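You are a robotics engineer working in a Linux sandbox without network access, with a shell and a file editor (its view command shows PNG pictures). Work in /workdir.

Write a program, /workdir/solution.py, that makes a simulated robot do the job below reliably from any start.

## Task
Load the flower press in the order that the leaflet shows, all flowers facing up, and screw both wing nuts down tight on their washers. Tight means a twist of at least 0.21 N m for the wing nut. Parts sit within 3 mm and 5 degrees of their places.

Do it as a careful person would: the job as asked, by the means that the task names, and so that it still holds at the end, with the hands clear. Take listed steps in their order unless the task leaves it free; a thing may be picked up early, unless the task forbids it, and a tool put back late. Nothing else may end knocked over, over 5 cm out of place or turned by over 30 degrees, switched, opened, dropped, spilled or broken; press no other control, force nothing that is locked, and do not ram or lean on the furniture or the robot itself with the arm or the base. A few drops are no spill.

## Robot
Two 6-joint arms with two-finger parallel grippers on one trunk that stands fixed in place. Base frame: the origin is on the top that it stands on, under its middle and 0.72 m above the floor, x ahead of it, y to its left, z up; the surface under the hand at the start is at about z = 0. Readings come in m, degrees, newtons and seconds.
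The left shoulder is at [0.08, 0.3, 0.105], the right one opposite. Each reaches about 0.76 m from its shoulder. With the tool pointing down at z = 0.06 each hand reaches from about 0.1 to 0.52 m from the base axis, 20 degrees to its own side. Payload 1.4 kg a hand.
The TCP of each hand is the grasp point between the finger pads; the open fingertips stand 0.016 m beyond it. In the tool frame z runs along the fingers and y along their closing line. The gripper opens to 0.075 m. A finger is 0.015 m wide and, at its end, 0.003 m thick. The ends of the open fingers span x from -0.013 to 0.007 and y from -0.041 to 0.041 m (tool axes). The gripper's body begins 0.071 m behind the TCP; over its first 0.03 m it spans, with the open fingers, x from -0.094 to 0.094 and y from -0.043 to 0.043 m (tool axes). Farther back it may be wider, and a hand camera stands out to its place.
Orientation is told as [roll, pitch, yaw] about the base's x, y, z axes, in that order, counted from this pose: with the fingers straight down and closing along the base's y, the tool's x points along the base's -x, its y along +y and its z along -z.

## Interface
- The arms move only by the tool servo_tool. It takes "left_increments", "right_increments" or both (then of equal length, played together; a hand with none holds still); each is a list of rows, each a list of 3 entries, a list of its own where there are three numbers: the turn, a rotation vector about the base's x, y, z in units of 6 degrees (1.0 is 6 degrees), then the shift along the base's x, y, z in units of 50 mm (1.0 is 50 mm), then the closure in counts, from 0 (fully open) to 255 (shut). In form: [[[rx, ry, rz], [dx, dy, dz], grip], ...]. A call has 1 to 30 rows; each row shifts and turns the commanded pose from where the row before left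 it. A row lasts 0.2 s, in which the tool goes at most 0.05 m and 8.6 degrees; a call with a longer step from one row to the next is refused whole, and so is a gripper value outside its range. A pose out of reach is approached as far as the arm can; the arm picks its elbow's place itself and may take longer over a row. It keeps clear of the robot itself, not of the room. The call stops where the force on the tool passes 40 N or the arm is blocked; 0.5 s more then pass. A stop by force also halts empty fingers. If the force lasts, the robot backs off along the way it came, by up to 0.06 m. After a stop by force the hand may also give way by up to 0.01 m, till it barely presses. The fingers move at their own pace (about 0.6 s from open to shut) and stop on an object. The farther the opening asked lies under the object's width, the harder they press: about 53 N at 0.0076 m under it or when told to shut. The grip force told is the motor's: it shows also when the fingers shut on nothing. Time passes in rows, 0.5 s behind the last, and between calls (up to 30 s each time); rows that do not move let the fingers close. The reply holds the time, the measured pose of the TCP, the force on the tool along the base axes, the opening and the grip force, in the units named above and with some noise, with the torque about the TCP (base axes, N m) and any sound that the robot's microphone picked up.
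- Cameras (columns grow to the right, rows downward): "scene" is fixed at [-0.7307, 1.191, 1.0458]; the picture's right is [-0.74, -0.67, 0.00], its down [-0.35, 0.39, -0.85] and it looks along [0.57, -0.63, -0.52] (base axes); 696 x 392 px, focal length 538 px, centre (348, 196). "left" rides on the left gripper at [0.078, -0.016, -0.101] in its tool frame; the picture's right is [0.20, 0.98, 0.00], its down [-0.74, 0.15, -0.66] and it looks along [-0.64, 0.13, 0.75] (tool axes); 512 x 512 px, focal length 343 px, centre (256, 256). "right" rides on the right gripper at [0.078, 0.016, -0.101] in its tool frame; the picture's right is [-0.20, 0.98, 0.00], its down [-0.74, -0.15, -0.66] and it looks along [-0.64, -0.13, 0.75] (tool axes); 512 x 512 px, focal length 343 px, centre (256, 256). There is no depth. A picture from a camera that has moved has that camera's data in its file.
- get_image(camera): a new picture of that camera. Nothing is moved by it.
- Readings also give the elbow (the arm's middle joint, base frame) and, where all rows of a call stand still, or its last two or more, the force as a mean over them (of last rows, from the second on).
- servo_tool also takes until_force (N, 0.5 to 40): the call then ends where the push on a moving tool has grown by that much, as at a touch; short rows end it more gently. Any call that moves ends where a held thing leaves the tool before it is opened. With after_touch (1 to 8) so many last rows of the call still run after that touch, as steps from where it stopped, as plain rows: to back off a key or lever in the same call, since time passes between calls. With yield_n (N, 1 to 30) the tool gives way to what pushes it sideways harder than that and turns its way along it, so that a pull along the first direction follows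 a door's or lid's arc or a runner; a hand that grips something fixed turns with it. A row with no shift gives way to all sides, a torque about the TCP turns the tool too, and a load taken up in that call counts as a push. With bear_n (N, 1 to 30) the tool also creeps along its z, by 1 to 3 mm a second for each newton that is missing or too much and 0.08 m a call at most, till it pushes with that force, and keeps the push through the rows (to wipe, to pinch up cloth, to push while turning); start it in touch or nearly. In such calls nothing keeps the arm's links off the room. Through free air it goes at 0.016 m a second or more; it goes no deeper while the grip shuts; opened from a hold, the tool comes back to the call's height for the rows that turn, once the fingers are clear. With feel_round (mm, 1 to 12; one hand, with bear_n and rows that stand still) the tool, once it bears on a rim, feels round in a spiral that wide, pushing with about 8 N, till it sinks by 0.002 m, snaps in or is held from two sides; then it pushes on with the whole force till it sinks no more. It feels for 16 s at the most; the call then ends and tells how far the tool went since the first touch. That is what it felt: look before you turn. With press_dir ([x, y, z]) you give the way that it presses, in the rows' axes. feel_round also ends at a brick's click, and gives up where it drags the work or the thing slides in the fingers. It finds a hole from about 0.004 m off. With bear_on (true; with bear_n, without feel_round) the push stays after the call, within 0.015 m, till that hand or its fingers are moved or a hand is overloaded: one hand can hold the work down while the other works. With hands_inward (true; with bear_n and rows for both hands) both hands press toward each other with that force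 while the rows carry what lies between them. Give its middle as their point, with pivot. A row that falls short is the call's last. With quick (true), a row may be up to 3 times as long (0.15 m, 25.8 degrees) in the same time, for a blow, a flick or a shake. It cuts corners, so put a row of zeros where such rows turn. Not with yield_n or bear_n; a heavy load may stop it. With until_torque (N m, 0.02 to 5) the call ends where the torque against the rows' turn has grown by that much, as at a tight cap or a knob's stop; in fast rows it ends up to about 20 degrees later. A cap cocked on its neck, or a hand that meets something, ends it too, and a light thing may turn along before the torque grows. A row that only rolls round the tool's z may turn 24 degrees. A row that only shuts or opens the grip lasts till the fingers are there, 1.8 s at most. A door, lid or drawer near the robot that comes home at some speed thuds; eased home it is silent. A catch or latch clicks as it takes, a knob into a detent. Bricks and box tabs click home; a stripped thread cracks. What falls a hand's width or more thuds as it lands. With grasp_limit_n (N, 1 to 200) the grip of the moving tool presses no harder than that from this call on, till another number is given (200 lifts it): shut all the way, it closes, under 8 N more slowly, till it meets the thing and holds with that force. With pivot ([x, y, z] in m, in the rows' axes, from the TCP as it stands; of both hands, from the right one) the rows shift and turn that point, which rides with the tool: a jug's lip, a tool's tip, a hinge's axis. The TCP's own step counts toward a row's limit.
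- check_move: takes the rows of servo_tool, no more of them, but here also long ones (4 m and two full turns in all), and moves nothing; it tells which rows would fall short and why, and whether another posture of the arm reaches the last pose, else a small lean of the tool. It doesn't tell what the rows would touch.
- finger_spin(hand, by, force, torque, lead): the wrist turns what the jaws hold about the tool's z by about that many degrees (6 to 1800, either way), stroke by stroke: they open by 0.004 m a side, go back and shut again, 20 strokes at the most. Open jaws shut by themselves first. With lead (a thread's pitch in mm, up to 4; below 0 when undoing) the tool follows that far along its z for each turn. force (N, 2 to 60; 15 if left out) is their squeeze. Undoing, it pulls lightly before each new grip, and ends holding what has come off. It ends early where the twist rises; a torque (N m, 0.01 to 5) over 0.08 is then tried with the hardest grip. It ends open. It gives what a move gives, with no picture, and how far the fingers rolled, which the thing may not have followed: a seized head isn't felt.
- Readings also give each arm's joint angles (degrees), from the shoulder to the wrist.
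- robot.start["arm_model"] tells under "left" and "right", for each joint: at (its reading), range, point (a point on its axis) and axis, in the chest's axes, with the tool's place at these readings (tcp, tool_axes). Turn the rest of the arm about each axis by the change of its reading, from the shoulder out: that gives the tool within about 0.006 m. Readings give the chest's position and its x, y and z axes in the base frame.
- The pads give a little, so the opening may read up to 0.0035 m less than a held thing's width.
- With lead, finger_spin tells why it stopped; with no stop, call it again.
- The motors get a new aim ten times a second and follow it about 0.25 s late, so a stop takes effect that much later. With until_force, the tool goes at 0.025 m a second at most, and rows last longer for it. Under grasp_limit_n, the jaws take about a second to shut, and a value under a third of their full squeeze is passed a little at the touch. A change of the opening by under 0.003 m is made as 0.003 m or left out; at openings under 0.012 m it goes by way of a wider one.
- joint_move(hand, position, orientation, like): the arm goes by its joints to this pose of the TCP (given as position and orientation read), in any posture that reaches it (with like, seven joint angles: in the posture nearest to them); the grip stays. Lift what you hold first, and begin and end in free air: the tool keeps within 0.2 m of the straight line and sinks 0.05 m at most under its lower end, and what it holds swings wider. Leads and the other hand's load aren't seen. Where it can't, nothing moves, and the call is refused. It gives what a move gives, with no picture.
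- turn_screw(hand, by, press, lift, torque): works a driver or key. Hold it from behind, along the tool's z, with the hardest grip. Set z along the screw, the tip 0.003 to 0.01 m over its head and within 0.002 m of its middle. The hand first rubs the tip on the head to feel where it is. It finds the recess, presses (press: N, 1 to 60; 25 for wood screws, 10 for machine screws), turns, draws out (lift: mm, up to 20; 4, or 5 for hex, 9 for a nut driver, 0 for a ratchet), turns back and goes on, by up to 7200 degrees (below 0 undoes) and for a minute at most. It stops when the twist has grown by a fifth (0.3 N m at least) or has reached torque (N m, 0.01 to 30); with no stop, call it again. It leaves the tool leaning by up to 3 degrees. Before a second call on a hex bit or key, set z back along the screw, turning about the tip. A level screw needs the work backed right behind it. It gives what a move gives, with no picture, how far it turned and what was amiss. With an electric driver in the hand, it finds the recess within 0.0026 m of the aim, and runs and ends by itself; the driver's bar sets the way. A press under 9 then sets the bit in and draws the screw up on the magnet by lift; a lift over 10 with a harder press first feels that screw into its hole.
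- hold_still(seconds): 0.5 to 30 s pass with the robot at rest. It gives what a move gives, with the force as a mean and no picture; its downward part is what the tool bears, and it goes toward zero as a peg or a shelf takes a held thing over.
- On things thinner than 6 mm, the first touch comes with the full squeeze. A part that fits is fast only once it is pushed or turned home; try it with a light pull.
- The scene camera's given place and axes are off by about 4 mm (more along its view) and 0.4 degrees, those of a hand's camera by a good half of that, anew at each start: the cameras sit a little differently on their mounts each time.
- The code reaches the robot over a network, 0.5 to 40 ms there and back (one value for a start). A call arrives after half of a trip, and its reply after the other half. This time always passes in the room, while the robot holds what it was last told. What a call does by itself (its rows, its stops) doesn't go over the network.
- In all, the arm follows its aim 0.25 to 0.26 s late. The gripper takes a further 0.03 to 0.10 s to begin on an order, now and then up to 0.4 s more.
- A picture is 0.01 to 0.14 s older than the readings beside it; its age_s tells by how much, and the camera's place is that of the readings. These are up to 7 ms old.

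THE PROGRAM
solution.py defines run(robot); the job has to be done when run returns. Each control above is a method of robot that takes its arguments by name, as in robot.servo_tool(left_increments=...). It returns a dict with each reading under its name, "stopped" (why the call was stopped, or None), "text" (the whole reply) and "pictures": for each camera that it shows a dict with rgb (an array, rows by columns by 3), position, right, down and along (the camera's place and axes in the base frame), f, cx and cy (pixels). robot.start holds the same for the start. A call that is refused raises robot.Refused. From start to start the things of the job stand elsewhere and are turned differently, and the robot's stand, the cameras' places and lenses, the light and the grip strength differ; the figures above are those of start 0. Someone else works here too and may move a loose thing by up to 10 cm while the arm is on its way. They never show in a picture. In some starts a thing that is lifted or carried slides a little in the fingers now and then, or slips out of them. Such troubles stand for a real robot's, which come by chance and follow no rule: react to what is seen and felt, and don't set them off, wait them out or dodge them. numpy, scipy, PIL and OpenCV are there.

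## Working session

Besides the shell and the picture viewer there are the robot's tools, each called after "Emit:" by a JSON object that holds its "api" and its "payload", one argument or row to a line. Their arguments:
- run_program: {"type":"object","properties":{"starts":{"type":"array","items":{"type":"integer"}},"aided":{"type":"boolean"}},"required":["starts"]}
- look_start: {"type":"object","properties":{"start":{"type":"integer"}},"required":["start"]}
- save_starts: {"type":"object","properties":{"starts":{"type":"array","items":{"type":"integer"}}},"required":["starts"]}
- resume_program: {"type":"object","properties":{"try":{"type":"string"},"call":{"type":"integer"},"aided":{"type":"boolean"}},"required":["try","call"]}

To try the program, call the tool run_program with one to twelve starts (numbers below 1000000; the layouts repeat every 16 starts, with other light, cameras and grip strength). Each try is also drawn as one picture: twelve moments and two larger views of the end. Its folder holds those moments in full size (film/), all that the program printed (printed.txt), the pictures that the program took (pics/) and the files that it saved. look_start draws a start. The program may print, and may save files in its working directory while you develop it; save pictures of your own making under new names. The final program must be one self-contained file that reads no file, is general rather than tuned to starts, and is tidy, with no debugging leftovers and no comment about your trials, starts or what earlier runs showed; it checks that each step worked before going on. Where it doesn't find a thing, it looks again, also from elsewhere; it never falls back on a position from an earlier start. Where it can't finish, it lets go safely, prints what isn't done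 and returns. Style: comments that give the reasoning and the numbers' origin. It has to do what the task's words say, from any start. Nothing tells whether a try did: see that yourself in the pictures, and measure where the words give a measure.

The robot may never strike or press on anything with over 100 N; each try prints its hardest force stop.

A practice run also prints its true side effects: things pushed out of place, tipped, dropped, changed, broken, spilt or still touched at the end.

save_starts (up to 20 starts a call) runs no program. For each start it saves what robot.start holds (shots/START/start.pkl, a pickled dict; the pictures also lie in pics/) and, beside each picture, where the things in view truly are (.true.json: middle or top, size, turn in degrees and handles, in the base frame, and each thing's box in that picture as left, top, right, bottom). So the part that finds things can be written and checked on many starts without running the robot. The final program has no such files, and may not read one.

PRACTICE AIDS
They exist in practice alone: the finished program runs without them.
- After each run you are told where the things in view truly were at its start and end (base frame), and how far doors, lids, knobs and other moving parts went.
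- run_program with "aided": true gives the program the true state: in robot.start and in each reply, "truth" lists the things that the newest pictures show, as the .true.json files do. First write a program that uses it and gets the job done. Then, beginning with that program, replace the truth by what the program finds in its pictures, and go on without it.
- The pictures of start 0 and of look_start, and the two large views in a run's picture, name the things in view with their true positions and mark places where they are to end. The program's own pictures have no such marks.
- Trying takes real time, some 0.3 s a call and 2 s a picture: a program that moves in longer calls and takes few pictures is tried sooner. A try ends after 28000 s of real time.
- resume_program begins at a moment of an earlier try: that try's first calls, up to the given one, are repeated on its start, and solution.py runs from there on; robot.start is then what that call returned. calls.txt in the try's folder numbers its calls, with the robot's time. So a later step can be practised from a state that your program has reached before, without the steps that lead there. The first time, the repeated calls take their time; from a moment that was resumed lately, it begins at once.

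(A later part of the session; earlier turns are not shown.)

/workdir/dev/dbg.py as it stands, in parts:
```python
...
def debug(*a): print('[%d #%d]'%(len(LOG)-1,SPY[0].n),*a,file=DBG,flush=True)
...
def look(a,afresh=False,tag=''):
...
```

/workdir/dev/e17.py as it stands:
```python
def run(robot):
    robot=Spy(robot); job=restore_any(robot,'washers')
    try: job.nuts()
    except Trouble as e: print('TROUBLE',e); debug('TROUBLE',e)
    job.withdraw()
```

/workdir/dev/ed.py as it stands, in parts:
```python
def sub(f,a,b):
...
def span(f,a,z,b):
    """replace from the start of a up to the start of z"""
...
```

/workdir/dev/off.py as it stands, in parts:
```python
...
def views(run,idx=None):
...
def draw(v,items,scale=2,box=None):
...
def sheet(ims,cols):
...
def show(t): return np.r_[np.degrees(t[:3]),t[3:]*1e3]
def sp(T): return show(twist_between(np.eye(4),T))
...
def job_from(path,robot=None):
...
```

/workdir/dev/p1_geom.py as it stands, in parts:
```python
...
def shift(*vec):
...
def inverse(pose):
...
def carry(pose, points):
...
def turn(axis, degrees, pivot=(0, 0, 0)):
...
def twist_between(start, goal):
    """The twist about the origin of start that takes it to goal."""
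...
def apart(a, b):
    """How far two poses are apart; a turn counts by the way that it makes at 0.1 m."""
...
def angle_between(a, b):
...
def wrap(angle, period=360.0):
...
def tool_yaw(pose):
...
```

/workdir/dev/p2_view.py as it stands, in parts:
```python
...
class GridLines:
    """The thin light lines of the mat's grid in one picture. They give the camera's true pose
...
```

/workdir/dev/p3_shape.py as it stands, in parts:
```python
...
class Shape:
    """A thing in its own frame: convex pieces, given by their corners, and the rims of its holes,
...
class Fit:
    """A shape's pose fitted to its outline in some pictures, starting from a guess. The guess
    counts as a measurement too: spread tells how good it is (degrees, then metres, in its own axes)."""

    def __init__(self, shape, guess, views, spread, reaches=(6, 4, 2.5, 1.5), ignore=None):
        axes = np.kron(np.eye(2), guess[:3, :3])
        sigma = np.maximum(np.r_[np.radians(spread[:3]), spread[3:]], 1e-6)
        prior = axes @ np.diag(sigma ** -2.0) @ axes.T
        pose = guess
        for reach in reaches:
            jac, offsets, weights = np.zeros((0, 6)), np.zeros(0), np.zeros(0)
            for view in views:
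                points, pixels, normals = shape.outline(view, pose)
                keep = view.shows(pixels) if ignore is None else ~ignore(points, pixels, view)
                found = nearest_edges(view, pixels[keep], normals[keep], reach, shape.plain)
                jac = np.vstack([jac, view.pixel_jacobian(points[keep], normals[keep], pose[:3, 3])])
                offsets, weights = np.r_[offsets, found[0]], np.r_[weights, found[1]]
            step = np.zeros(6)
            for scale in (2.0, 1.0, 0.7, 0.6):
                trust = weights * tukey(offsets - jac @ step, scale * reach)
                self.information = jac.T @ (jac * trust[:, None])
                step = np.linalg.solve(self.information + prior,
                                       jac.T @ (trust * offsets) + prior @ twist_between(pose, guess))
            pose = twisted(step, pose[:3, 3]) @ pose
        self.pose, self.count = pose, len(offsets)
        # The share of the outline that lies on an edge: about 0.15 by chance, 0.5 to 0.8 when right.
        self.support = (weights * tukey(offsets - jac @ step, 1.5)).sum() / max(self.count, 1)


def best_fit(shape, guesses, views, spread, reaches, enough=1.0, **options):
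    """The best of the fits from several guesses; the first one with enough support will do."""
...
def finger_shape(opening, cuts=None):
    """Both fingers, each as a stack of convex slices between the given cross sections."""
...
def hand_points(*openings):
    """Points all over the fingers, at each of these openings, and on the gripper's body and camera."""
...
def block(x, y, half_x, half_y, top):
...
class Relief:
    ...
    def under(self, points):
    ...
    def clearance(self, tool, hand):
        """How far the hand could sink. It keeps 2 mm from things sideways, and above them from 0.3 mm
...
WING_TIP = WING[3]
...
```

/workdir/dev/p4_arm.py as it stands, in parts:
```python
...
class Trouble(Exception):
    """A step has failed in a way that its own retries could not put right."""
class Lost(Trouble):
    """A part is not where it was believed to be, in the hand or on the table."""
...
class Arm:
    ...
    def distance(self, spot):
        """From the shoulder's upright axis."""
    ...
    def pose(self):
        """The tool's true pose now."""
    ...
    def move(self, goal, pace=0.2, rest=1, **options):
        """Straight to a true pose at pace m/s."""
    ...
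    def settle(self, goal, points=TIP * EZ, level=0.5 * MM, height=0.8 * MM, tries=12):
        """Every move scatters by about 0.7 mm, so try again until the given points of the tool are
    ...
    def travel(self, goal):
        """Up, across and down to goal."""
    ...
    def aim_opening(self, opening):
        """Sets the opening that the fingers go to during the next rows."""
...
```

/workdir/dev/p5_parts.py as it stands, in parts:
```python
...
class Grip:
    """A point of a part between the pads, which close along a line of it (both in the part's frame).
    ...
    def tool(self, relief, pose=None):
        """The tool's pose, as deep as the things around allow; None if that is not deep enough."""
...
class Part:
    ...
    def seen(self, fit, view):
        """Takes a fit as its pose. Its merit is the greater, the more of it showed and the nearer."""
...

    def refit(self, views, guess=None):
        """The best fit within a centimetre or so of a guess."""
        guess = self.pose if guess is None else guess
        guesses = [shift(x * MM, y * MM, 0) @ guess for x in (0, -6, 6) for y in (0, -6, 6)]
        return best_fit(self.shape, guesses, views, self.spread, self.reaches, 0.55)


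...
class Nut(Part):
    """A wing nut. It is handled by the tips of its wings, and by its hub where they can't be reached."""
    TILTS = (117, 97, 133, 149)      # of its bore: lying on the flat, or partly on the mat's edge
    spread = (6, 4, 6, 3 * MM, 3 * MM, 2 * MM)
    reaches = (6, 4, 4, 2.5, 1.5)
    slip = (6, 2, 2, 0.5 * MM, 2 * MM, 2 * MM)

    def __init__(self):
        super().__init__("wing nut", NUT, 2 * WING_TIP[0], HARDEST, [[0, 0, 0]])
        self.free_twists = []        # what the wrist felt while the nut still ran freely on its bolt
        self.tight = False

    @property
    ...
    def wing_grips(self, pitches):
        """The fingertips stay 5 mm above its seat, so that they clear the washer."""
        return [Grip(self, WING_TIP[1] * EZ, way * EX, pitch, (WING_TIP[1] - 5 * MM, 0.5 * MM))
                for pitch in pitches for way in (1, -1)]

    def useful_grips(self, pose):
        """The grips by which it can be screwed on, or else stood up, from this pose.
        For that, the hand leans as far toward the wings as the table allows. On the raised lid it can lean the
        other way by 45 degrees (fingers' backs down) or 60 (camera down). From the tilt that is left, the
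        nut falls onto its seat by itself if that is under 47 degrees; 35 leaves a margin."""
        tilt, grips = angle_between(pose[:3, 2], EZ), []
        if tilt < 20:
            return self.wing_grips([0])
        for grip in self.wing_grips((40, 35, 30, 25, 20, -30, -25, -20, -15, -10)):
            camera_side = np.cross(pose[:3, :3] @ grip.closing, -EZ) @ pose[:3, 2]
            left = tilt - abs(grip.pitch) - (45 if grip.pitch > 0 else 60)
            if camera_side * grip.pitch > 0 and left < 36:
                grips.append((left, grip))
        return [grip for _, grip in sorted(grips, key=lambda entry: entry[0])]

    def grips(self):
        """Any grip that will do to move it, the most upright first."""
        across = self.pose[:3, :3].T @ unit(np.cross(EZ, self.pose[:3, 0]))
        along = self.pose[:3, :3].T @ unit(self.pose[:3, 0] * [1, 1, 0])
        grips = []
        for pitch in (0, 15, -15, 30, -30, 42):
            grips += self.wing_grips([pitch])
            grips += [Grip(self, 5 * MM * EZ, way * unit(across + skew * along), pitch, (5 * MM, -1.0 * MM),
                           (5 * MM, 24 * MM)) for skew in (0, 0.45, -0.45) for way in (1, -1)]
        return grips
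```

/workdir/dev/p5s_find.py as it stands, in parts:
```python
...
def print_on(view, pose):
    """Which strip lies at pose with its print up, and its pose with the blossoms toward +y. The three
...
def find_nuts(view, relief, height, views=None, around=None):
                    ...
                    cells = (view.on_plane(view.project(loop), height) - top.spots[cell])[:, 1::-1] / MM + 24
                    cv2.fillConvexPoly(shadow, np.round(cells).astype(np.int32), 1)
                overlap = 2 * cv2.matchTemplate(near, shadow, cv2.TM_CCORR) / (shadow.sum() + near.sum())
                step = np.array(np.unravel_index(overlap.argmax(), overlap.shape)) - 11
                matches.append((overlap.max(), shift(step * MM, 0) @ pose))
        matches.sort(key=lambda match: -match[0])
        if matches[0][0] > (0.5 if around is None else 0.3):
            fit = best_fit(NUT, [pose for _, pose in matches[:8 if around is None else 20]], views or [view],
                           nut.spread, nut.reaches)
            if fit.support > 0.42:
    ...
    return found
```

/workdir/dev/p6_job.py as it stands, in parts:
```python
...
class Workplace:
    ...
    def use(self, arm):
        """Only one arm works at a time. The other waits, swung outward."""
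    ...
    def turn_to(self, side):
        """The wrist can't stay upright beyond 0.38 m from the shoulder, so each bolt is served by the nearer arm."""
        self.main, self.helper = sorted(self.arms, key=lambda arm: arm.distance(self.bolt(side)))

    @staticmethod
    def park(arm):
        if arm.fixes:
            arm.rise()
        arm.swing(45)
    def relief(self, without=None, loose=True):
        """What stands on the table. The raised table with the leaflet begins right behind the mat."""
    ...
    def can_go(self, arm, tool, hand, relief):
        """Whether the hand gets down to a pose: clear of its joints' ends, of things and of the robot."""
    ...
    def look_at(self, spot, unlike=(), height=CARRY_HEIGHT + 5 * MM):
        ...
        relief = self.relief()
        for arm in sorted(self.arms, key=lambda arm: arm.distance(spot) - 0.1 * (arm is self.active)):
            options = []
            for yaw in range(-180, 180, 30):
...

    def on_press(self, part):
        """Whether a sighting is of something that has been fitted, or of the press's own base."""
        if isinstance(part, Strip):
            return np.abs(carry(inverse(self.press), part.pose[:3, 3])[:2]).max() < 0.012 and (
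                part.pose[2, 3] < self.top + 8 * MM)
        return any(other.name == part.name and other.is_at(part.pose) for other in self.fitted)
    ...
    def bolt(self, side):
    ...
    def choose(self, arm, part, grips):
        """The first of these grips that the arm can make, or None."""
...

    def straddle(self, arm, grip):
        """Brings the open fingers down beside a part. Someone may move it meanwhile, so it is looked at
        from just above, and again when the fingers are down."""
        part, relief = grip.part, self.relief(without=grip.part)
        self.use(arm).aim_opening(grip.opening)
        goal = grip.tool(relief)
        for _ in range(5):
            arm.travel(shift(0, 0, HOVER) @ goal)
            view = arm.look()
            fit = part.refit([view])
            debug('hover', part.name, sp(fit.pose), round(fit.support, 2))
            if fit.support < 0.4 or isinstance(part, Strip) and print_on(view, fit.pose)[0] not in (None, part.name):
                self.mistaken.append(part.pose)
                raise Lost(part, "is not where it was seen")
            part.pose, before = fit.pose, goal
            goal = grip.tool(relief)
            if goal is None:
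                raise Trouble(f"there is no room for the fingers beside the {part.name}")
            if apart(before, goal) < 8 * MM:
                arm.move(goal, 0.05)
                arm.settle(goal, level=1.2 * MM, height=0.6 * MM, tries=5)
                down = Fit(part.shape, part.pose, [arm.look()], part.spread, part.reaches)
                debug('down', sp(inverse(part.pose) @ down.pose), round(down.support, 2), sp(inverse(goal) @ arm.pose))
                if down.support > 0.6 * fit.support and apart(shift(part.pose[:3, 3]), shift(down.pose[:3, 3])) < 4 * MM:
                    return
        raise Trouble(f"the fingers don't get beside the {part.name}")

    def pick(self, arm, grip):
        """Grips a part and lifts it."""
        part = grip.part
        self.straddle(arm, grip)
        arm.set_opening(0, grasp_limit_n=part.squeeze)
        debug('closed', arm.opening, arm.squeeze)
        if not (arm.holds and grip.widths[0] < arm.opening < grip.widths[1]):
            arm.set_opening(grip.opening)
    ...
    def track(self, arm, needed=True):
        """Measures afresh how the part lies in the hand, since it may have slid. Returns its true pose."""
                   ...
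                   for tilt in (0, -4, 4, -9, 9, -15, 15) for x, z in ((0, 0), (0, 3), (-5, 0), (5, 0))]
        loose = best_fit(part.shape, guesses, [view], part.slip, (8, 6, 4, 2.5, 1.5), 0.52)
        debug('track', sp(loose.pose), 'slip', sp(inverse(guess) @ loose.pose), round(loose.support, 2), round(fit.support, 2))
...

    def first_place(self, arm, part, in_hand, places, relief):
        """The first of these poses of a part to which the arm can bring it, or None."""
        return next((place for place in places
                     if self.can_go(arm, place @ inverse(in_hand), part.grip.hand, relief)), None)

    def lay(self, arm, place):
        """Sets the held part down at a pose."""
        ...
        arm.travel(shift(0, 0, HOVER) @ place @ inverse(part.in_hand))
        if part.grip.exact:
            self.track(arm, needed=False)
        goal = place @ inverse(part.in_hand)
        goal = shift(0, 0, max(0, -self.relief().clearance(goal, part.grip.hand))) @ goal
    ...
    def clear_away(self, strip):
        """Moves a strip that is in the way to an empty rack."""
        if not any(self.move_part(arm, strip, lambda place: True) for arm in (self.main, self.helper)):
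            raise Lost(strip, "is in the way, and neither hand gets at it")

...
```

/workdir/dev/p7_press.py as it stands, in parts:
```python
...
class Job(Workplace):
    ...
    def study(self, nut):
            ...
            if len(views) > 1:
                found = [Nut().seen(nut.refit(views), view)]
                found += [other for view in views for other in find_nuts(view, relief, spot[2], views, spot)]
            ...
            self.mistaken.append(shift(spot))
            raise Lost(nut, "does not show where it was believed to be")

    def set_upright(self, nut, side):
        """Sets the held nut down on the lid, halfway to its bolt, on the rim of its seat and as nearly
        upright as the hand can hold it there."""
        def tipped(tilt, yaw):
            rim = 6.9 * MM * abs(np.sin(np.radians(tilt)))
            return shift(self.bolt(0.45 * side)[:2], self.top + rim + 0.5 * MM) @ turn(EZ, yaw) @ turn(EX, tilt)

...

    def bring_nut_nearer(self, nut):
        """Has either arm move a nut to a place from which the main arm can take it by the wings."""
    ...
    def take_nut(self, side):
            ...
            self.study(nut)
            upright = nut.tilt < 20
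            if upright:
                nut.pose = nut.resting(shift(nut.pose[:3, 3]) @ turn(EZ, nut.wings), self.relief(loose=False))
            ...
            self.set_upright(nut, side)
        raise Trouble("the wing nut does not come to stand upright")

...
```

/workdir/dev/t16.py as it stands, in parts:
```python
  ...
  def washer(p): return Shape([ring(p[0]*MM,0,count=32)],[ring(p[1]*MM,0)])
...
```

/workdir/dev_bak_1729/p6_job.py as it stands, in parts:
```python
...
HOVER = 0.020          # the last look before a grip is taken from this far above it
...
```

View /tmp/s.png

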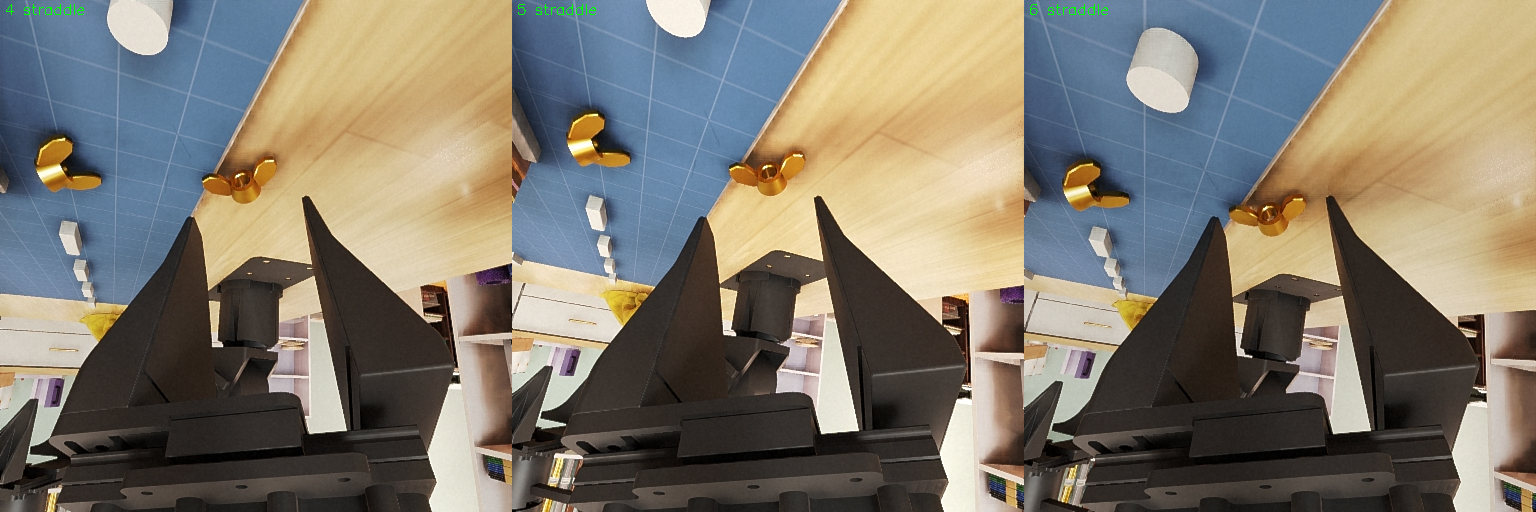

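```bash
cd /workdir/dev; cat > t43.py <<'E'
exec(open('off.py').read())
vs=views('029_start110',[2,3,4,5,6])
job=job_from('/workdir/runs/027_start110/ck_washers.pkl')
rel=job.relief(loose=False)
for v in vs[2:]:
    pts=carry(v.tool,hand_points(v.d['opening']))
    gap=pts[:,2]-rel.under(pts); k=np.argsort(gap)[:5]
    print(sp(v.tool),v.d['fixed']); print((pts[k]*1e3).round(1).tolist(),gap[k]*1e3, (hand_points(v.d['opening'])[k]*1e3).round().tolist())
    g=GridLines(v); f=g.fit(v.pose); print('grid',show(twist_between(v.pose,f[0])), 'sd',show(np.sqrt(np.diag(np.linalg.inv(f[1])))))
ims=[]
mat=Shape([np.vstack([block(0,0,*MAT_HALF,MAT_TOP)])])
for v in vs[2:]:
    ims.append(draw(v,[(finger_shape(v.d['opening']),v.tool),(mat,np.eye(4))],2,(130,100,400,330)))
sheet(ims,3)
E
python3 t43.py
```

```text
[-137.82   72.84   30.71 -131.55   28.34   38.43] True
[[-152.3, 20.3, 19.1], [-151.1, 18.1, 19.4], [-150.3, 21.5, 19.4], [-113.4, 44.7, 25.7], [-149.1, 19.3, 19.8]] [19.11 19.41 19.44 19.67 19.75] [[4.0, 24.0, 16.0], [6.0, 24.0, 14.0], [4.0, 22.0, 16.0], [4.0, -22.0, 16.0], [6.0, 22.0, 14.0]]
grid [-0.   -0.    0.   -0.01  0.    0.  ] sd [0.02 0.04 0.01 0.07 0.06 0.08]
[-134.96   68.71   25.85 -129.48   30.3    41.39] True
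[[-148.3, 23.4, 19.8], [-147.1, 21.2, 20.1], [-146.4, 24.6, 20.4], [-145.2, 22.4, 20.7], [-150.9, 26.4, 22.0]] [19.83 20.11 20.39 20.7  22.03] [[4.0, 24.0, 16.0], [6.0, 24.0, 14.0], [4.0, 22.0, 16.0], [6.0, 22.0, 14.0], [-0.0, 24.0, 16.0]]
grid [-0. -0. -0. -0.  0. -0.] sd [0.03 0.04 0.01 0.07 0.06 0.1 ]
[-134.38   69.12   25.73 -130.57   26.01   22.91] True
[[-149.5, 19.3, 1.3], [-148.4, 17.1, 1.5], [-147.7, 20.4, 1.8], [-146.4, 18.3, 2.1], [-152.1, 22.4, 3.5]] [1.26 1.53 1.84 2.13 3.47] [[4.0, 24.0, 16.0], [6.0, 25.0, 14.0], [4.0, 22.0, 16.0], [6.0, 22.0, 14.0], [-0.0, 24.0, 16.0]]
grid [ 0.  0.  0.  0. -0.  0.] sd [0.02 0.04 0.01 0.05 0.05 0.06]
```

View /tmp/s.png

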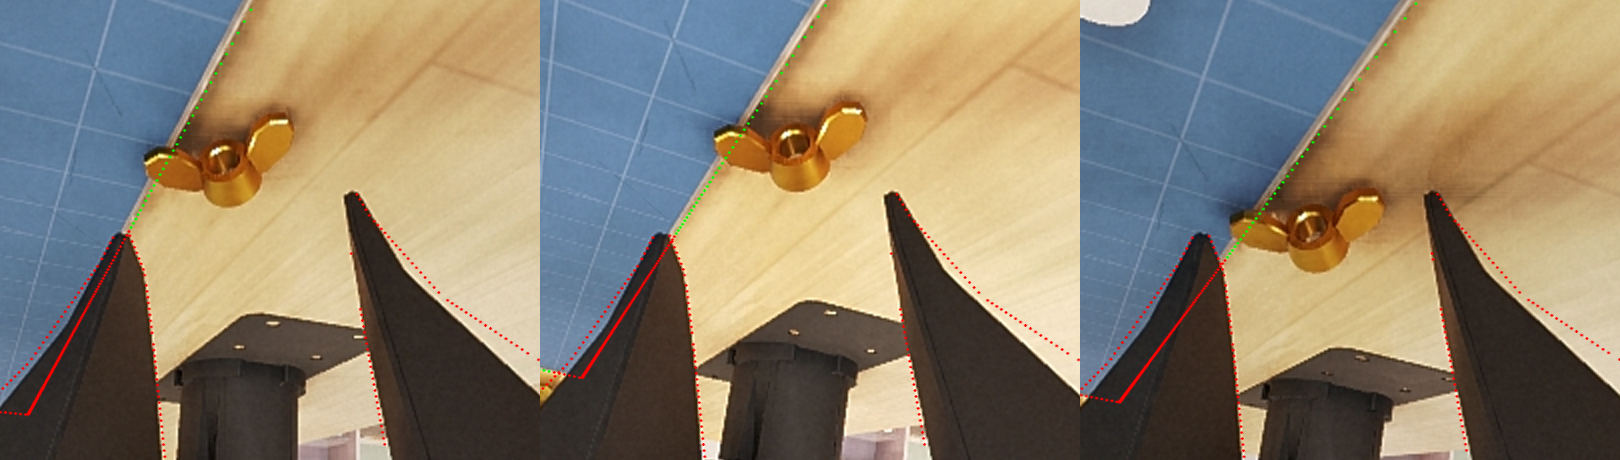

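```bash
cd /workdir/dev; cat > /tmp/e.py <<'E'
exec(open('/workdir/dev/ed.py').read())
sub('p3_shape.py','''    counts as a measurement too: spread tells how good it is (degrees, then metres, in its own axes)."""

    def __init__(self, shape, guess, views, spread, reaches=(6, 4, 2.5, 1.5), ignore=None):
        axes = np.kron(np.eye(2), guess[:3, :3])
''','''    counts as a measurement too: spread tells how good it is (degrees about axes, then metres along them)."""

    def __init__(self, shape, guess, views, spread, reaches=(6, 4, 2.5, 1.5), ignore=None, axes=np.eye(3)):
        axes = np.kron(np.eye(2), axes)
''')
sub('p6_job.py','''loose = best_fit(part.shape, guesses, [view], part.slip, (8, 6, 4, 2.5, 1.5), 0.52)''',
 '''loose = best_fit(part.shape, guesses, [view], part.slip, (8, 6, 4, 2.5, 1.5), 0.52, axes=guess[:3, :3])''')
span('p6_job.py','    def straddle(self, arm, grip):','    def pick(self','''    def straddle(self, arm, grip):
        """Brings the open fingers down beside a part. Someone may move it meanwhile, so it is looked at
        from just above, and again when the fingers are down."""
        part, relief = grip.part, self.relief(without=grip.part)
        self.use(arm).aim_opening(grip.opening)
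        goal, down = grip.tool(relief), False
        for _ in range(8):
            # Fingertips that rub on the table can't be steered, so they touch it only at the very end.
            lift = max(2.5 * MM - relief.clearance(goal, grip.hand), 0) if down else HOVER
            if down:
                arm.move(shift(0, 0, lift) @ goal, 0.05)
                arm.settle(shift(0, 0, lift) @ goal, level=MM, height=0.6 * MM, tries=5)
            else:
                arm.travel(shift(0, 0, lift) @ goal)
            view = arm.look()
            fit = Fit(part.shape, part.pose, [view], part.spread, part.reaches) if down else part.refit([view])
            debug('down' if down else 'hover', part.name, sp(fit.pose), round(fit.support, 2), show(twist_between(part.pose, fit.pose)), show(twist_between(shift(0, 0, lift) @ goal, arm.pose)), arm.force)
            if down:
                down = fit.support > 0.6 * part.support and np.linalg.norm((fit.pose - part.pose)[:3, 3]) < 4 * MM
                if down and np.linalg.norm((arm.pose - goal)[:2, 3]) < 1.8 * MM:
                    if lift > 0.5 * MM:
                        arm.move(goal, 0.03)
                    return
                continue
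            if fit.support < 0.4 or isinstance(part, Strip) and print_on(view, fit.pose)[0] not in (None, part.name):
                self.mistaken.append(part.pose)
                raise Lost(part, "is not where it was seen")
            before, goal = goal, grip.tool(relief, part.seen(fit, view).pose)
            if goal is None:
                raise Lost(part, "lies with no room for the fingers")
            down = apart(before, goal) < 8 * MM
        raise Trouble(f"the fingers don't get beside the {part.name}")

''')
sub('p6_job.py','''        if part.grip.exact:
            self.track(arm, needed=False)
        goal = place''','''        if isinstance(part, Strip):
            self.track(arm, needed=False)
        goal = place''')
sub('p6_job.py',"debug('closed', arm.opening, arm.squeeze)","debug('closed', arm.opening, arm.squeeze, arm.force)")
sub('p5_parts.py','''    spread = (6, 4, 6, 3 * MM, 3 * MM, 2 * MM)
    reaches''','''    spread = (1.5, 1.5, 6, 3 * MM, 3 * MM, 0.3 * MM)   # one picture can't tell how far off so small a thing is
    ROUGH = (6, 6, 6, 3 * MM, 3 * MM, 2 * MM)          # while it isn't known how it lies
    reaches''')
sub('p5_parts.py','''        """The fingertips stay 5 mm above its seat, so that they clear the washer."""
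        return [Grip(self, WING_TIP[1] * EZ, way * EX, pitch, (WING_TIP[1] - 5 * MM, 0.5 * MM))
                for pitch in pitches for way in (1, -1)]
''','''        """The fingertips stay 5 mm above its seat, so that they clear the washer."""
        return [Grip(self, WING_TIP[1] * EZ, way * EX, pitch, (WING_TIP[1] - 5 * MM, 0.5 * MM))
                for pitch in pitches for way in (1, -1)]

    @staticmethod
    def wings_level(pose):
        """With one wing up on the mat's edge, the other is too low for a fingertip to catch it."""
        return abs(pose[2, 0]) < np.sin(np.radians(6))
''')
sub('p5_parts.py','''            if camera_side * grip.pitch > 0 and left < 36:''','''            if camera_side * grip.pitch > 0 and left < 36 and self.wings_level(pose):''')
sub('p5_parts.py','''            grips += self.wing_grips([pitch])
''','''            grips += self.wing_grips([pitch]) * bool(self.wings_level(self.pose))
''')
sub('p5_parts.py','''    def refit(self, views, guess=None):
        """The best fit within a centimetre or so of a guess."""
        guess = self.pose if guess is None else guess
        guesses = [shift(x * MM, y * MM, 0) @ guess for x in (0, -6, 6) for y in (0, -6, 6)]
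        return best_fit(self.shape, guesses, views, self.spread, self.reaches, 0.55)
''','''    def refit(self, views, spread=None):
        """The best fit within a centimetre or so of where it was last seen."""
        guesses = [shift(x * MM, y * MM, 0) @ self.pose for x in (0, -6, 6) for y in (0, -6, 6)]
        return best_fit(self.shape, guesses, views, spread or self.spread, self.reaches, 0.55)
''')
sub('p5s_find.py','nut.spread, nut.reaches)','nut.ROUGH, nut.reaches)')
sub('p7_press.py','nut.refit(views), view)','nut.refit(views, nut.ROUGH), view)')
sub('p7_press.py','''            raise Lost(nut, "does not show where it was believed to be")
''','''            raise Lost(nut, "does not show where it was believed to be")
        if nut.tilt < 20:
            nut.pose = shift(nut.pose[:3, 3]) @ turn(EZ, nut.wings)
        resting = nut.resting(nut.pose, relief)
        debug('studied', round(nut.tilt), round(np.degrees(nut.pose[2, 0])), (resting - nut.pose)[2, 3] * 1e3)
        if apart(resting, nut.pose) < 2 * MM:
            nut.pose = resting
''')
span('p7_press.py','    def set_upright(self, nut, side):','    def bring_nut_nearer','''    def stand_up(self, arm, nut, side):
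        """Has an arm set a lying nut down on the lid, halfway to its bolt, on the rim of its seat and as
        nearly upright as the hand can hold it there. Returns whether it found a way to."""
        def tipped(tilt, yaw):
            rim = 6.9 * MM * abs(np.sin(np.radians(tilt)))
            return shift(self.bolt(0.45 * side)[:2], self.top + rim + 0.5 * MM) @ turn(EZ, yaw) @ turn(EX, tilt)

        nut.grip = self.choose(arm, nut, nut.useful_grips(nut.pose))
        if nut.grip is None:
            return False
        relief = self.relief(without=nut)
        in_hand = inverse(nut.grip.tool(relief)) @ nut.pose
        way = min((1, -1), key=lambda way: (tipped(30 * way, 0) @ inverse(in_hand))[2, 2])
        yaws = sorted(range(-180, 180, 15), key=lambda yaw: abs(wrap(yaw - nut.wings)))
        places = [tipped(tilt * way, yaw) for tilt in range(15, 41, 5) for yaw in yaws]
        place = self.first_place(arm, nut, in_hand, places, relief)
        if place is None:
            return False
        debug('upright at', round(angle_between(place[:3, 2], EZ)), round(tool_yaw(place @ inverse(in_hand))))
        self.pick(arm, nut.grip)
        self.lay(arm, self.first_place(arm, nut, nut.in_hand, [place] + places, relief, place))
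        nut.pose = shift(nut.pose[:2, 3], self.top) @ turn(EZ, nut.wings)
        return True

''')
sub('p6_job.py','''    def first_place(self, arm, part, in_hand, places, relief):
        """The first of these poses of a part to which the arm can bring it, or None."""
        return next((place for place in places
                     if self.can_go(arm, place @ inverse(in_hand), part.grip.hand, relief)), None)
''','''    def first_place(self, arm, part, in_hand, places, relief, otherwise=None):
        """The first of these poses of a part to which the arm can bring it."""
        return next((place for place in places
                     if self.can_go(arm, place @ inverse(in_hand), part.grip.hand, relief)), otherwise)
''')
span('p7_press.py','''            upright = nut.tilt < 20
''','''        raise Trouble("the wing nut does not come to stand''','''            if nut.tilt < 20:
                grip = self.choose(self.main, nut, nut.useful_grips(nut.pose))
                if grip:
                    self.pick(self.main, grip)
                    return nut
            elif any(self.stand_up(arm, nut, side) for arm in self.nearest(nut.pose[:3, 3])):
                continue
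            self.bring_nut_nearer(nut)
''')
sub('p7_press.py','''                   for arm in (self.main, self.helper)):
            self.mistaken''','''                   for arm in self.nearest(nut.pose[:3, 3])):
            self.mistaken''')
sub('p6_job.py','''        self.main, self.helper = sorted(self.arms, key=lambda arm: arm.distance(self.bolt(side)))
''','''        self.main, self.helper = sorted(self.arms, key=lambda arm: arm.distance(self.bolt(side)))

    def nearest(self, spot):
        """The arms by their distance from a spot. Changing arms is worth 0.1 m."""
        return sorted(self.arms, key=lambda arm: arm.distance(spot) - 0.1 * (arm is self.active))
''')
sub('p6_job.py','''for arm in sorted(self.arms, key=lambda arm: arm.distance(spot) - 0.1 * (arm is self.active)):
            options''','''for arm in self.nearest(spot):
            options''')
E
python3 /tmp/e.py; python3 build.py dbg.py e17.py
```

```text
(no output)
```

Emit:
{"api": "resume_program", "payload": {
  "try": "027_start110",
  "call": 364
}}

```text
start 110: the program ran to its end; ended at 1299 s after 577 calls; force stops 0; side effects: none; picture: runs/030_start110/film.png
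truly, at the start (base frame, m): corrugated card pad middle [0.275, 0.195, 0.017], turned 0.0 degrees; flower blotter middle [0.275, -0.177, 0.016], turned 0.0 degrees; corrugated card pad middle [0.275, 0.277, 0.017], turned 0.0 degrees; flower blotter middle [0.275, -0.259, 0.016], turned 0.0 degrees; corrugated card pad middle [0.275, 0.359, 0.017], turned 0.0 degrees; flower blotter middle [0.275, -0.095, 0.016], turned 0.0 degrees; corrugated card pad middle [0.275, 0.441, 0.017], turned 0.0 degrees; flower press lid middle [0.275, -0.34, 0.02], turned 0.0 degrees; wing nut middle [0.213, 0.103, 0.011], turned -68.0 degrees; wing nut middle [0.144, 0.09, 0.006], turned 32.0 degrees; flower press base middle [0.275, 0.05, 0.033], turned -90.0 degrees; project board middle [0.275, 0.05, 0.008], turned -90.0 degrees; leaflet middle [0.518, 0.072, 0.273], turned -91.0 degrees; project board middle [0.085, 0.338, -0.156], turned -90.0 degrees; yellow t-shirt middle [0.14, 0.64, 0.032], its own corners (two of the hem, then the upper outer ends) [[0.144, 0.561, 0.001], [0.141, 0.633, 0.001], [0.244, 0.679, 0.001], [0.065, 0.579, 0.001]], the middle of its top edge [0.165, 0.734, 0.002], 21% lying open; gift tag rack middle [0.715, -0.26, 0.147], turned 90.0 degrees
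truly, at the end (base frame, m): corrugated card pad middle [0.274, 0.05, 0.02], turned -90.0 degrees; flower blotter middle [0.274, 0.05, 0.023], turned -91.0 degrees; corrugated card pad middle [0.274, 0.05, 0.026], turned -90.0 degrees; flower blotter middle [0.274, 0.051, 0.029], turned -90.0 degrees; corrugated card pad middle [0.274, 0.049, 0.032], turned -90.0 degrees; flower blotter middle [0.274, 0.05, 0.035], turned -90.0 degrees; corrugated card pad middle [0.274, 0.05, 0.038], turned -90.0 degrees; flower press lid middle [0.274, 0.049, 0.045], turned -91.0 degrees; washer middle [0.276, 0.133, 0.05], turned -93.0 degrees; wing nut middle [0.275, 0.133, 0.06], turned 140.0 degrees; yellow t-shirt middle [0.14, 0.64, 0.032], its own corners (two of the hem, then the upper outer ends) [[0.144, 0.561, 0.001], [0.141, 0.633, 0.001], [0.244, 0.679, 0.001], [0.065, 0.579, 0.001]], the middle of its top edge [0.165, 0.734, 0.002], 21% lying open; project board middle [0.085, 0.338, -0.156], turned -90.0 degrees
Trying again: the wing nut is not on its bolt.
```

```bash
cd /workdir/runs/030_start110; cat printed.txt; cut -c1-230 debug.txt
```

```text
Trying again: the wing nut is not on its bolt.
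[-1 #364] restored /workdir/runs/027_start110/ck_washers.pkl
[-1 #364] start right 141
[0 #367] on bolt 49.9 60 0.25 expected False
[1 #370] note wing nut [  90.76   18.19   35.03 -134.63   44.86    9.01] 0.59 86 0 False
[1 #370] note wing nut [ 91.78 -55.88 -45.85 -56.54  57.58  13.09] 0.54 81 0 False
[1 #370] note wing nut [  90.4    36.8    34.04 -136.06   44.18    9.13] 0.51 66 1 False
[1 #370] note wing nut [ 91.74 -55.68 -45.89 -56.55  57.62  13.03] 0.53 81 1 False
[1 #370] note wing nut [  93.29  -36.3   -34.92 -436.82  133.25    6.84] 0.44 9 0 False
[3 #380] study 2 [(96, np.float64(0.58)), (96, np.float64(0.6)), (96, np.float64(0.6))] [-135.73   46.89    7.55] 32
[3 #380] studied 96 8 -0.005030494569483943
[3 #381] grip left wing nut False 0 32 [-133.03   42.72   22.3 ] 29
[3 #382] move to [ 91.77 -29.36 -14.06 -85.   105.    13.82]
[4 #386] hover wing nut [  95.4    22.72   33.35 -136.64   46.53    7.54] 0.58 [ 0.34 -0.3   2.67 -0.91 -0.36 -0.  ] [-0.01  0.41  0.27 -0.61 -0.5  -0.04] [ 3.5 -3.5  0.3]
[5 #390] down wing nut [  95.75   21.18   32.8  -136.26   46.45    7.55] 0.6 [ 0.37 -0.43 -1.34  0.38 -0.08  0.01] [ 0.32 -0.34  0.29  1.48  0.05 -1.89] [ 1.4  0.5 -2.4]
[5 #392] closed 0.0075 54.0 [ 1.9 -3.8  2.8]
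[7 #406] study 2 [(113, np.float64(0.48)), (129, np.float64(0.44)), (119, np.float64(0.58))] [-82.71  97.8   14.89] -31
[7 #406] studied 119 -1 0.3474594324175562
[7 #407] grip left wing nut False 0 -31 [-84.99  94.05  24.64] 34
[7 #408] move to [ 115.31  -31.68  -19.57  -85.   -105.     16.24]
[8 #411] hover wing nut [117.35 -28.37 -18.79 -83.02  97.17  15.19] 0.4 [ 1.63  0.41  2.86 -0.31 -0.63 -0.05] [ 0.1  -0.12  0.22  1.76 -0.14 -1.57] [0.5 1.3 2.4]
[9 #416] down wing nut [118.17 -29.29 -20.37 -82.53  97.07  15.14] 0.43 [ 1.22  0.46 -1.24  0.49 -0.1  -0.05] [-0.   -0.13 -0.29  0.3   0.01 -0.69] [ 1.7 -2.   1.1]
[9 #418] closed 0.0105 54.1 [-1.3  1.1  2.6]
[11 #431] study 2 [(113, np.float64(0.64)), (116, np.float64(0.69)), (116, np.float64(0.69))] [-55.22  55.3   14.87] -68
[11 #431] studied 116 -3 0.02689892784837021
[11 #433] grip left wing nut True 40 22 [-70.48  48.95  22.53] 24
[11 #444] upright at 40 60
[12 #447] hover wing nut [101.17 -65.69 -45.95 -54.68  55.77  14.88] 0.53 [ 0.67  0.72 -0.42  0.54  0.47 -0.02] [ 0.23  0.03  0.2   2.33  1.13 -2.48] [ 1.  -0.6  3. ]
[13 #451] down wing nut [100.85 -64.83 -46.52 -55.26  55.05  14.92] 0.48 [ 0.07  0.87  0.29 -0.58 -0.72  0.04] [-0.01 -0.06  0.03 -0.93 -1.51 -0.75] [ 0.9  2.9 -1.3]
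[13 #453] closed 0.0303 53.8 [-1.  -0.4  3.3]
[14 #454] gripped [-0.25  2.78 -1.24 -1.46 -0.3  -0.56] 0.46 [-80.75  82.24 -64.44  -4.62   1.62  17.24]
[16 #473] study 2 [(1, np.float64(0.52))] [ -1.   -33.17  49.38] -22
[16 #473] studied 0 0 0.6211846181897046
[16 #475] grip right wing nut True 0 68 [ -1.   -33.17  71.  ] 12
[17 #477] hover wing nut [  0.44  -0.85 -17.61  -0.94 -34.19  50.  ] 0.44 [ 0.26 -0.92  4.75  0.06 -1.03  0.  ] [ 0.32  0.3  -0.   -3.16 -0.46  0.44] [-6.9 -8.1 -2.2]
[18 #479] hover wing nut [  1.27  -1.25 -17.88  -0.86 -33.95  50.  ] 0.43 [ 0.77 -0.51 -0.26  0.08  0.25 -0.  ] [-0.3   0.21 -0.01 -0.74 -1.15 -1.05] [3.  2.8 2.1]
[19 #483] down wing nut [  1.13  -2.02 -17.72  -0.76 -34.21  50.01] 0.43 [-0.26 -0.74  0.14  0.11 -0.26  0.02] [ 0.18 -0.1  -0.11  0.03  1.26  0.17] [-1.4 -2.6 -3. ]
[19 #484] closed 0.0315 53.6 [-3.3 -3.9 -0.4]
[20 #485] gripped [ 0.05  0.    2.91  0.14 -0.38  0.01] 0.3 [-123.33  129.99   -1.32    1.17   -0.5    21.31]
[21 #488] track [   3.78   -1.12  -37.73   -1.08 -159.09   72.9 ] slip [ 2.92 -0.18 -1.62 -0.63  1.18  0.01] 0.59 0.38
[22 #490] press [ -0.    -0.   -89.92   0.35  -0.87   0.  ] 0.25
[22 #493] on tip 0.6 [ 0.62 -0.73 56.34] [2.  6.5 9.3]
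[22 #494] turned [-1.94  1.48 56.26] [ 2.2 -2.1  4.2] [ 0.3  -0.22  0.07]
[23 #500] on bolt 56.3 -132 0.52 expected (np.float64(56.5), -126)
[23 #505] stroke 30 -54 None [ 0.08 -0.01  0.03] 0.1 0.0147 [-2.3 -1.2 -3. ]
[24 #510] on bolt 56.1 154 0.53 expected (np.float64(56.1), 159)
[24 #515] stroke 136 -54 None [ 0.03 -0.06  0.08] 1.7 0.0147 [ 3.4  2.1 -1.4]
[25 #520] on bolt 56.1 -25 0.56 expected (np.float64(55.7), -21)
[25 #525] stroke 137 -54 None [-0.04 -0.08  0.1 ] 1.0 0.015 [3.7 5.  1.8]
[26 #530] on bolt 55.6 155 0.56 expected (np.float64(55.6), 159)
[26 #534] stroke 137 -54 None [-0.08 -0.08  0.09] 1.4 0.015 [3.  1.9 0.6]
[27 #539] on bolt 55.2 -25 0.56 expected (np.float64(55.2), -21)
[27 #545] stroke 137 -54 None [-0.04 -0.12  0.07] 0.9 0.015 [4.5 3.4 2.1]
[28 #550] on bolt 54.8 155 0.59 expected (np.float64(54.7), 159)
[28 #557] stroke 137 -54 None [-0.01 -0.06  0.09] 1.4 0.0147 [3.9 4.3 1.5]
[29 #562] on bolt 54.8 -26 0.54 expected (np.float64(54.3), -21)
[29 #569] stroke 136 -54 None [-0.09 -0.07  0.09] 1.5 0.0147 [ 4.9  4.8 -0.1]
[30 #574] on bolt 53.9 154 0.55 expected (np.float64(54.3), 159)
[30 #581] stroke 136 -54 None [ 0.02 -0.08  0.1 ] 1.4 0.015 [-1.5 -1.  -2.5]
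[31 #586] on bolt 53.2 -26 0.56 expected (np.float64(53.4), -21)
[31 #593] stroke 136 -54 None [-0.01 -0.07  0.11] 1.4 0.015 [-2.2 -3.2 -1.2]
[32 #598] on bolt 53.5 154 0.53 expected (np.float64(52.7), 159)
[32 #605] stroke 136 -54 None [-0.11 -0.05  0.09] 1.0 0.015 [3.9 4.4 2.8]
[33 #610] on bolt 53.4 -26 0.52 expected (np.float64(53.0), -21)
[33 #617] stroke 136 -54 None [ 0.06 -0.01  0.12] 1.1 0.0153 [-1.9 -4.1 -0.5]
[34 #622] on bolt 51.9 155 0.5 expected (np.float64(52.9), 159)
[34 #629] stroke 137 -54 None [-0.13 -0.07  0.13] 2.9 0.0153 [3.2 2.  8.7]
[35 #634] on bolt 51.7 -24 0.51 expected (np.float64(51.4), -21)
[35 #641] stroke 138 7 stopped in row 21 (right hand): the torque grew by the amount asked; the commanded pose is now the measured one [ 0.01 -0.03  0.03] 1.1 0.015 [-3.8 -4.2 -0.9]
[35 #641]   twist 7 -0.06 1.1 0.015 [-0.12  0.64 -5.02]
[35 #643]   twist 3 0.02 3.2 0.0153 [-0.29  0.53 -1.58]
[35 #645]   twist -1 0.12 8.1 0.0162 [ 1.26 -0.18 -1.65]
[35 #647]   twist -5 0.23 12.6 0.0171 [ 1.31  0.06 -1.72]
[35 #649]   twist -9 0.4 18.7 0.0177 [ 2.04  0.27 -1.48]
[35 #650] DONE screwing a wing nut on 848.0
[35 #650] checkpoint nut 650
[35 #650] start left 81
[36 #654] on bolt 53.3 89 0.22 expected False
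[38 #660] study 2 [(117, np.float64(0.65)), (116, np.float64(0.68)), (116, np.float64(0.67))] [ -85.69 -106.43   14.82] -25
[38 #660] studied 116 0 -0.044972185104370094
[38 #662] grip right wing nut True 40 65 [ -92.57 -121.4    21.52] 21
[38 #671] grip right wing nut True 0 65 [ -90.08 -115.97   22.36] 34
[38 #672] move to [114.04 -25.02 -15.39 -85.    35.    15.77]
[39 #675] hover wing nut [ 115.57  -21.69  -13.25  -85.73 -105.6    14.73] 0.45 [ 0.96 -0.26  3.41 -0.04  0.83 -0.05] [-0.11  0.08  1.15 -1.42 -1.1   0.16] [ 0.9 -0.2  2.7]
[40 #678] down wing nut [ 115.62  -21.54  -13.28  -85.51 -105.65   14.7 ] 0.39 [ 0.05  0.08  0.1   0.21 -0.04 -0.03] [-0.2  -0.27  0.93  0.44 -0.59 -0.13] [-2.4 -5.5 -1.1]
[40 #680] closed 0.0315 54.5 [1.9 3.1 6.3]
[41 #681] gripped [ 0.06 -1.9   0.99  0.93  0.28  0.61] 0.51 [-49.74  47.53 -77.5  -10.18  -0.73   8.13]
[43 #696] study 2 [(116, np.float64(0.62)), (117, np.float64(0.65)), (116, np.float64(0.63))] [-85.77  35.5   15.04] -26
[43 #696] studied 117 -1 -0.06616714703861805
[43 #697] grip left wing nut True -30 -116 [-92.23  21.93  22.83] 13
[43 #698] upright at 25 -90
[43 #701] look 44 l straddle [-0.02  0.86  0.06  3.05 -0.39  0.14]
[44 #701] hover wing nut [115.75 -26.17 -16.45 -85.66  35.43  14.97] 0.6 [ 0.42 -0.2  -0.26  0.11 -0.07 -0.  ] [-0.69  0.43 -0.32  2.61 -1.88 -2.24] [-1.5  6.4 -0.1]
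[45 #708] down wing nut [116.27 -25.92 -15.46 -86.01  35.47  15.05] 0.51 [ 0.26 -0.67  0.64 -0.35  0.04  0.07] [-0.   -0.68 -0.3   0.27 -0.01 -2.61] [ 1.8 -5.2  0.8]
[45 #710] closed 0.0315 53.9 [-1.1  4.   0.9]
[46 #711] gripped [ 0.05  1.13 -0.6   0.77 -0.15 -0.38] 0.48 [-70.81 -70.33  66.22   7.65  -0.29  14.47]
[48 #728] study 2 [(1, np.float64(0.57))] [ 1.85 37.96 49.7 ] 1
[48 #728] studied 0 0 0.29909835935067186
[48 #729] grip left wing nut True 0 -89 [ 1.85 37.96 71.  ] 20
[49 #731] hover wing nut [ 0.58 -0.17  1.45  1.86 38.14 50.04] 0.58 [ 0.58 -0.16  0.89  0.01  0.18  0.04] [-0.73 -0.88 -0.12  2.14 -1.94 -3.27] [-4.6  4.4 -2.6]
[50 #738] down wing nut [ 1.36  0.06  1.08  1.91 38.33 50.  ] 0.55 [ 0.78  0.24 -0.37  0.05  0.19 -0.04] [-0.24 -0.23  0.04  0.17  0.33 -3.37] [-1.5  0.9 -0.3]
[50 #739] closed 0.0315 53.7 [0.2 1.  1.1]
[51 #740] gripped [ 0.13  0.    0.01 -0.31  0.16 -0.01] 0.53 [-126.73 -126.79    0.72   -0.3    -0.05   18.29]
[52 #743] track [  1.57   0.43  80.78   0.69 159.66  74.58] slip [ 1.11 -0.13 -0.21  0.03  0.23  0.22] 0.66 0.64
[53 #745] press [ -0.    -0.   -89.94  -0.68  -0.46   0.  ] 0.26
[53 #752] on tip 1.0 [ 0.65 -0.63 55.85] [-1.2  4.2 13.5]
[53 #753] turned [ 1.05  1.09 55.3 ] [ 0.  -4.7 14.4] [-0.14 -0.34  0.06]
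[54 #759] on bolt 56.5 -8 0.55 expected (np.float64(55.3), -8)
[54 #766] stroke -26 -113 None [-0.02 -0.04  0.1 ] 0.7 0.0147 [ 3.6 -3.9  1.9]
[55 #771] on bolt 56.7 -86 0.52 expected (np.float64(56.3), -80)
[55 #776] stroke 76 -114 None [ 0.03 -0.05  0.1 ] 0.8 0.015 [ 5.2 -4.3  1.5]
[56 #781] on bolt 56.9 94 0.58 expected (np.float64(56.2), 99)
[56 #788] stroke 76 -114 None [0.03 0.01 0.09] 1.3 0.0153 [ 3.5 -3.5  2.3]
[57 #793] on bolt 56.2 -85 0.54 expected (np.float64(56.4), -81)
[57 #800] stroke 77 -114 None [0.03 0.   0.08] 0.8 0.0153 [ 3.3 -4.1  1.3]
[58 #805] on bolt 55.7 95 0.52 expected (np.float64(55.7), 99)
[58 #812] stroke 77 -114 None [0.   0.02 0.05] 0.8 0.015 [ 3.5 -4.3  2.3]
[59 #817] on bolt 55.2 -86 0.55 expected (np.float64(55.2), -81)
[59 #824] stroke 76 -113 None [-0.04  0.06  0.08] 1.3 0.015 [ 4.2 -4.   2.2]
[60 #829] on bolt 55.5 94 0.57 expected (np.float64(54.7), 100)
[60 #836] stroke 76 -114 None [0.04 0.07 0.11] 1.1 0.0147 [ 3.7 -4.1  1.6]
[61 #841] on bolt 55.1 -87 0.55 expected (np.float64(55.0), -81)
[61 #848] stroke 75 -113 None [ 0.   -0.05  0.09] 1.5 0.0153 [ 3.3 -4.5  0.4]
[62 #853] on bolt 54.7 97 0.58 expected (np.float64(54.6), 100)
[62 #860] stroke 79 -114 None [-0.01 -0.04  0.08] 1.2 0.015 [ 2.2 -3.8  1.7]
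[63 #865] on bolt 54.2 -84 0.5 expected (np.float64(54.2), -81)
[63 #872] stroke 78 -114 None [ 0.07 -0.01  0.08] 1.0 0.0153 [ 2.7 -5.6  0.8]
[64 #877] on bolt 53.7 95 0.51 expected (np.float64(53.7), 99)
[64 #884] stroke 77 -114 None [-0.02 -0.05  0.11] 1.5 0.0153 [ 1.5 -2.  -0.5]
[65 #889] on bolt 53.1 -83 0.47 expected (np.float64(53.2), -81)
[65 #896] stroke 79 -54 stopped in row 20 (left hand): the torque grew by the amount asked; the commanded pose is now the measured one [0.   0.09 0.03] 4.5 0.0156 [ 0.3  0.2 -0.5]
[65 #896]   twist -54 -0.06 4.5 0.0156 [ 3.32  0.02 -2.53]
[65 #898]   twist -58 0.04 7.6 0.0159 [ 1.84 -0.96 -0.82]
[65 #900]   twist -62 0.16 8.8 0.0162 [ 2.18 -1.13 -0.77]
[65 #902]   twist -66 0.19 10.3 0.0165 [ 2.11 -1.31 -0.76]
[65 #904]   twist -70 0.25 10.8 0.0165 [ 1.6  -2.   -1.01]
[65 #906]   twist -74 0.29 12.2 0.0168 [ 1.75 -2.02 -0.21]
[65 #908]   twist -78 0.25 13.2 0.0171 [ 0.94 -2.33 -0.44]
[65 #910]   twist -82 0.22 15.9 0.0174 [ 0.25 -3.15  0.  ]
[65 #912]   twist -86 0.25 17.1 0.0174 [-0.25 -3.43 -0.12]
[65 #914]   twist -90 0.31 17.7 0.0177 [-0.25 -3.24 -0.07]
[65 #915] DONE screwing a wing nut on 1261.1
[66 #920] on bolt 50.4 35 0.42 expected (np.float64(51.4), -156)
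[66 #920] RECOVER the wing nut is not on its bolt
[67 #923] on bolt 50.4 36 0.44 expected (np.float64(51.4), -156)
[67 #930] stroke 18 6 stopped in row 6 (right hand): the torque grew by the amount asked; the commanded pose is now the measured one [-0.08  0.   -0.03] 0.4 0.0153 [-0.8  0.3 -0.6]
[67 #930]   twist 6 -0.12 0.4 0.0153 [-0.16 -1.16 -1.45]
[67 #932]   twist 2 -0.08 0.0 0.0153 [-0.21  0.47  0.57]
[67 #934]   twist -2 0.05 4.7 0.0156 [-0.09  0.31 -0.28]
[67 #936]   twist -6 0.23 11.6 0.0165 [ 0.49 -0.1  -0.11]
[67 #938]   twist -10 0.4 18.9 0.0171 [ 1.68  0.27 -0.09]
[67 #939] DONE tightening a wing nut again 1294.9
```

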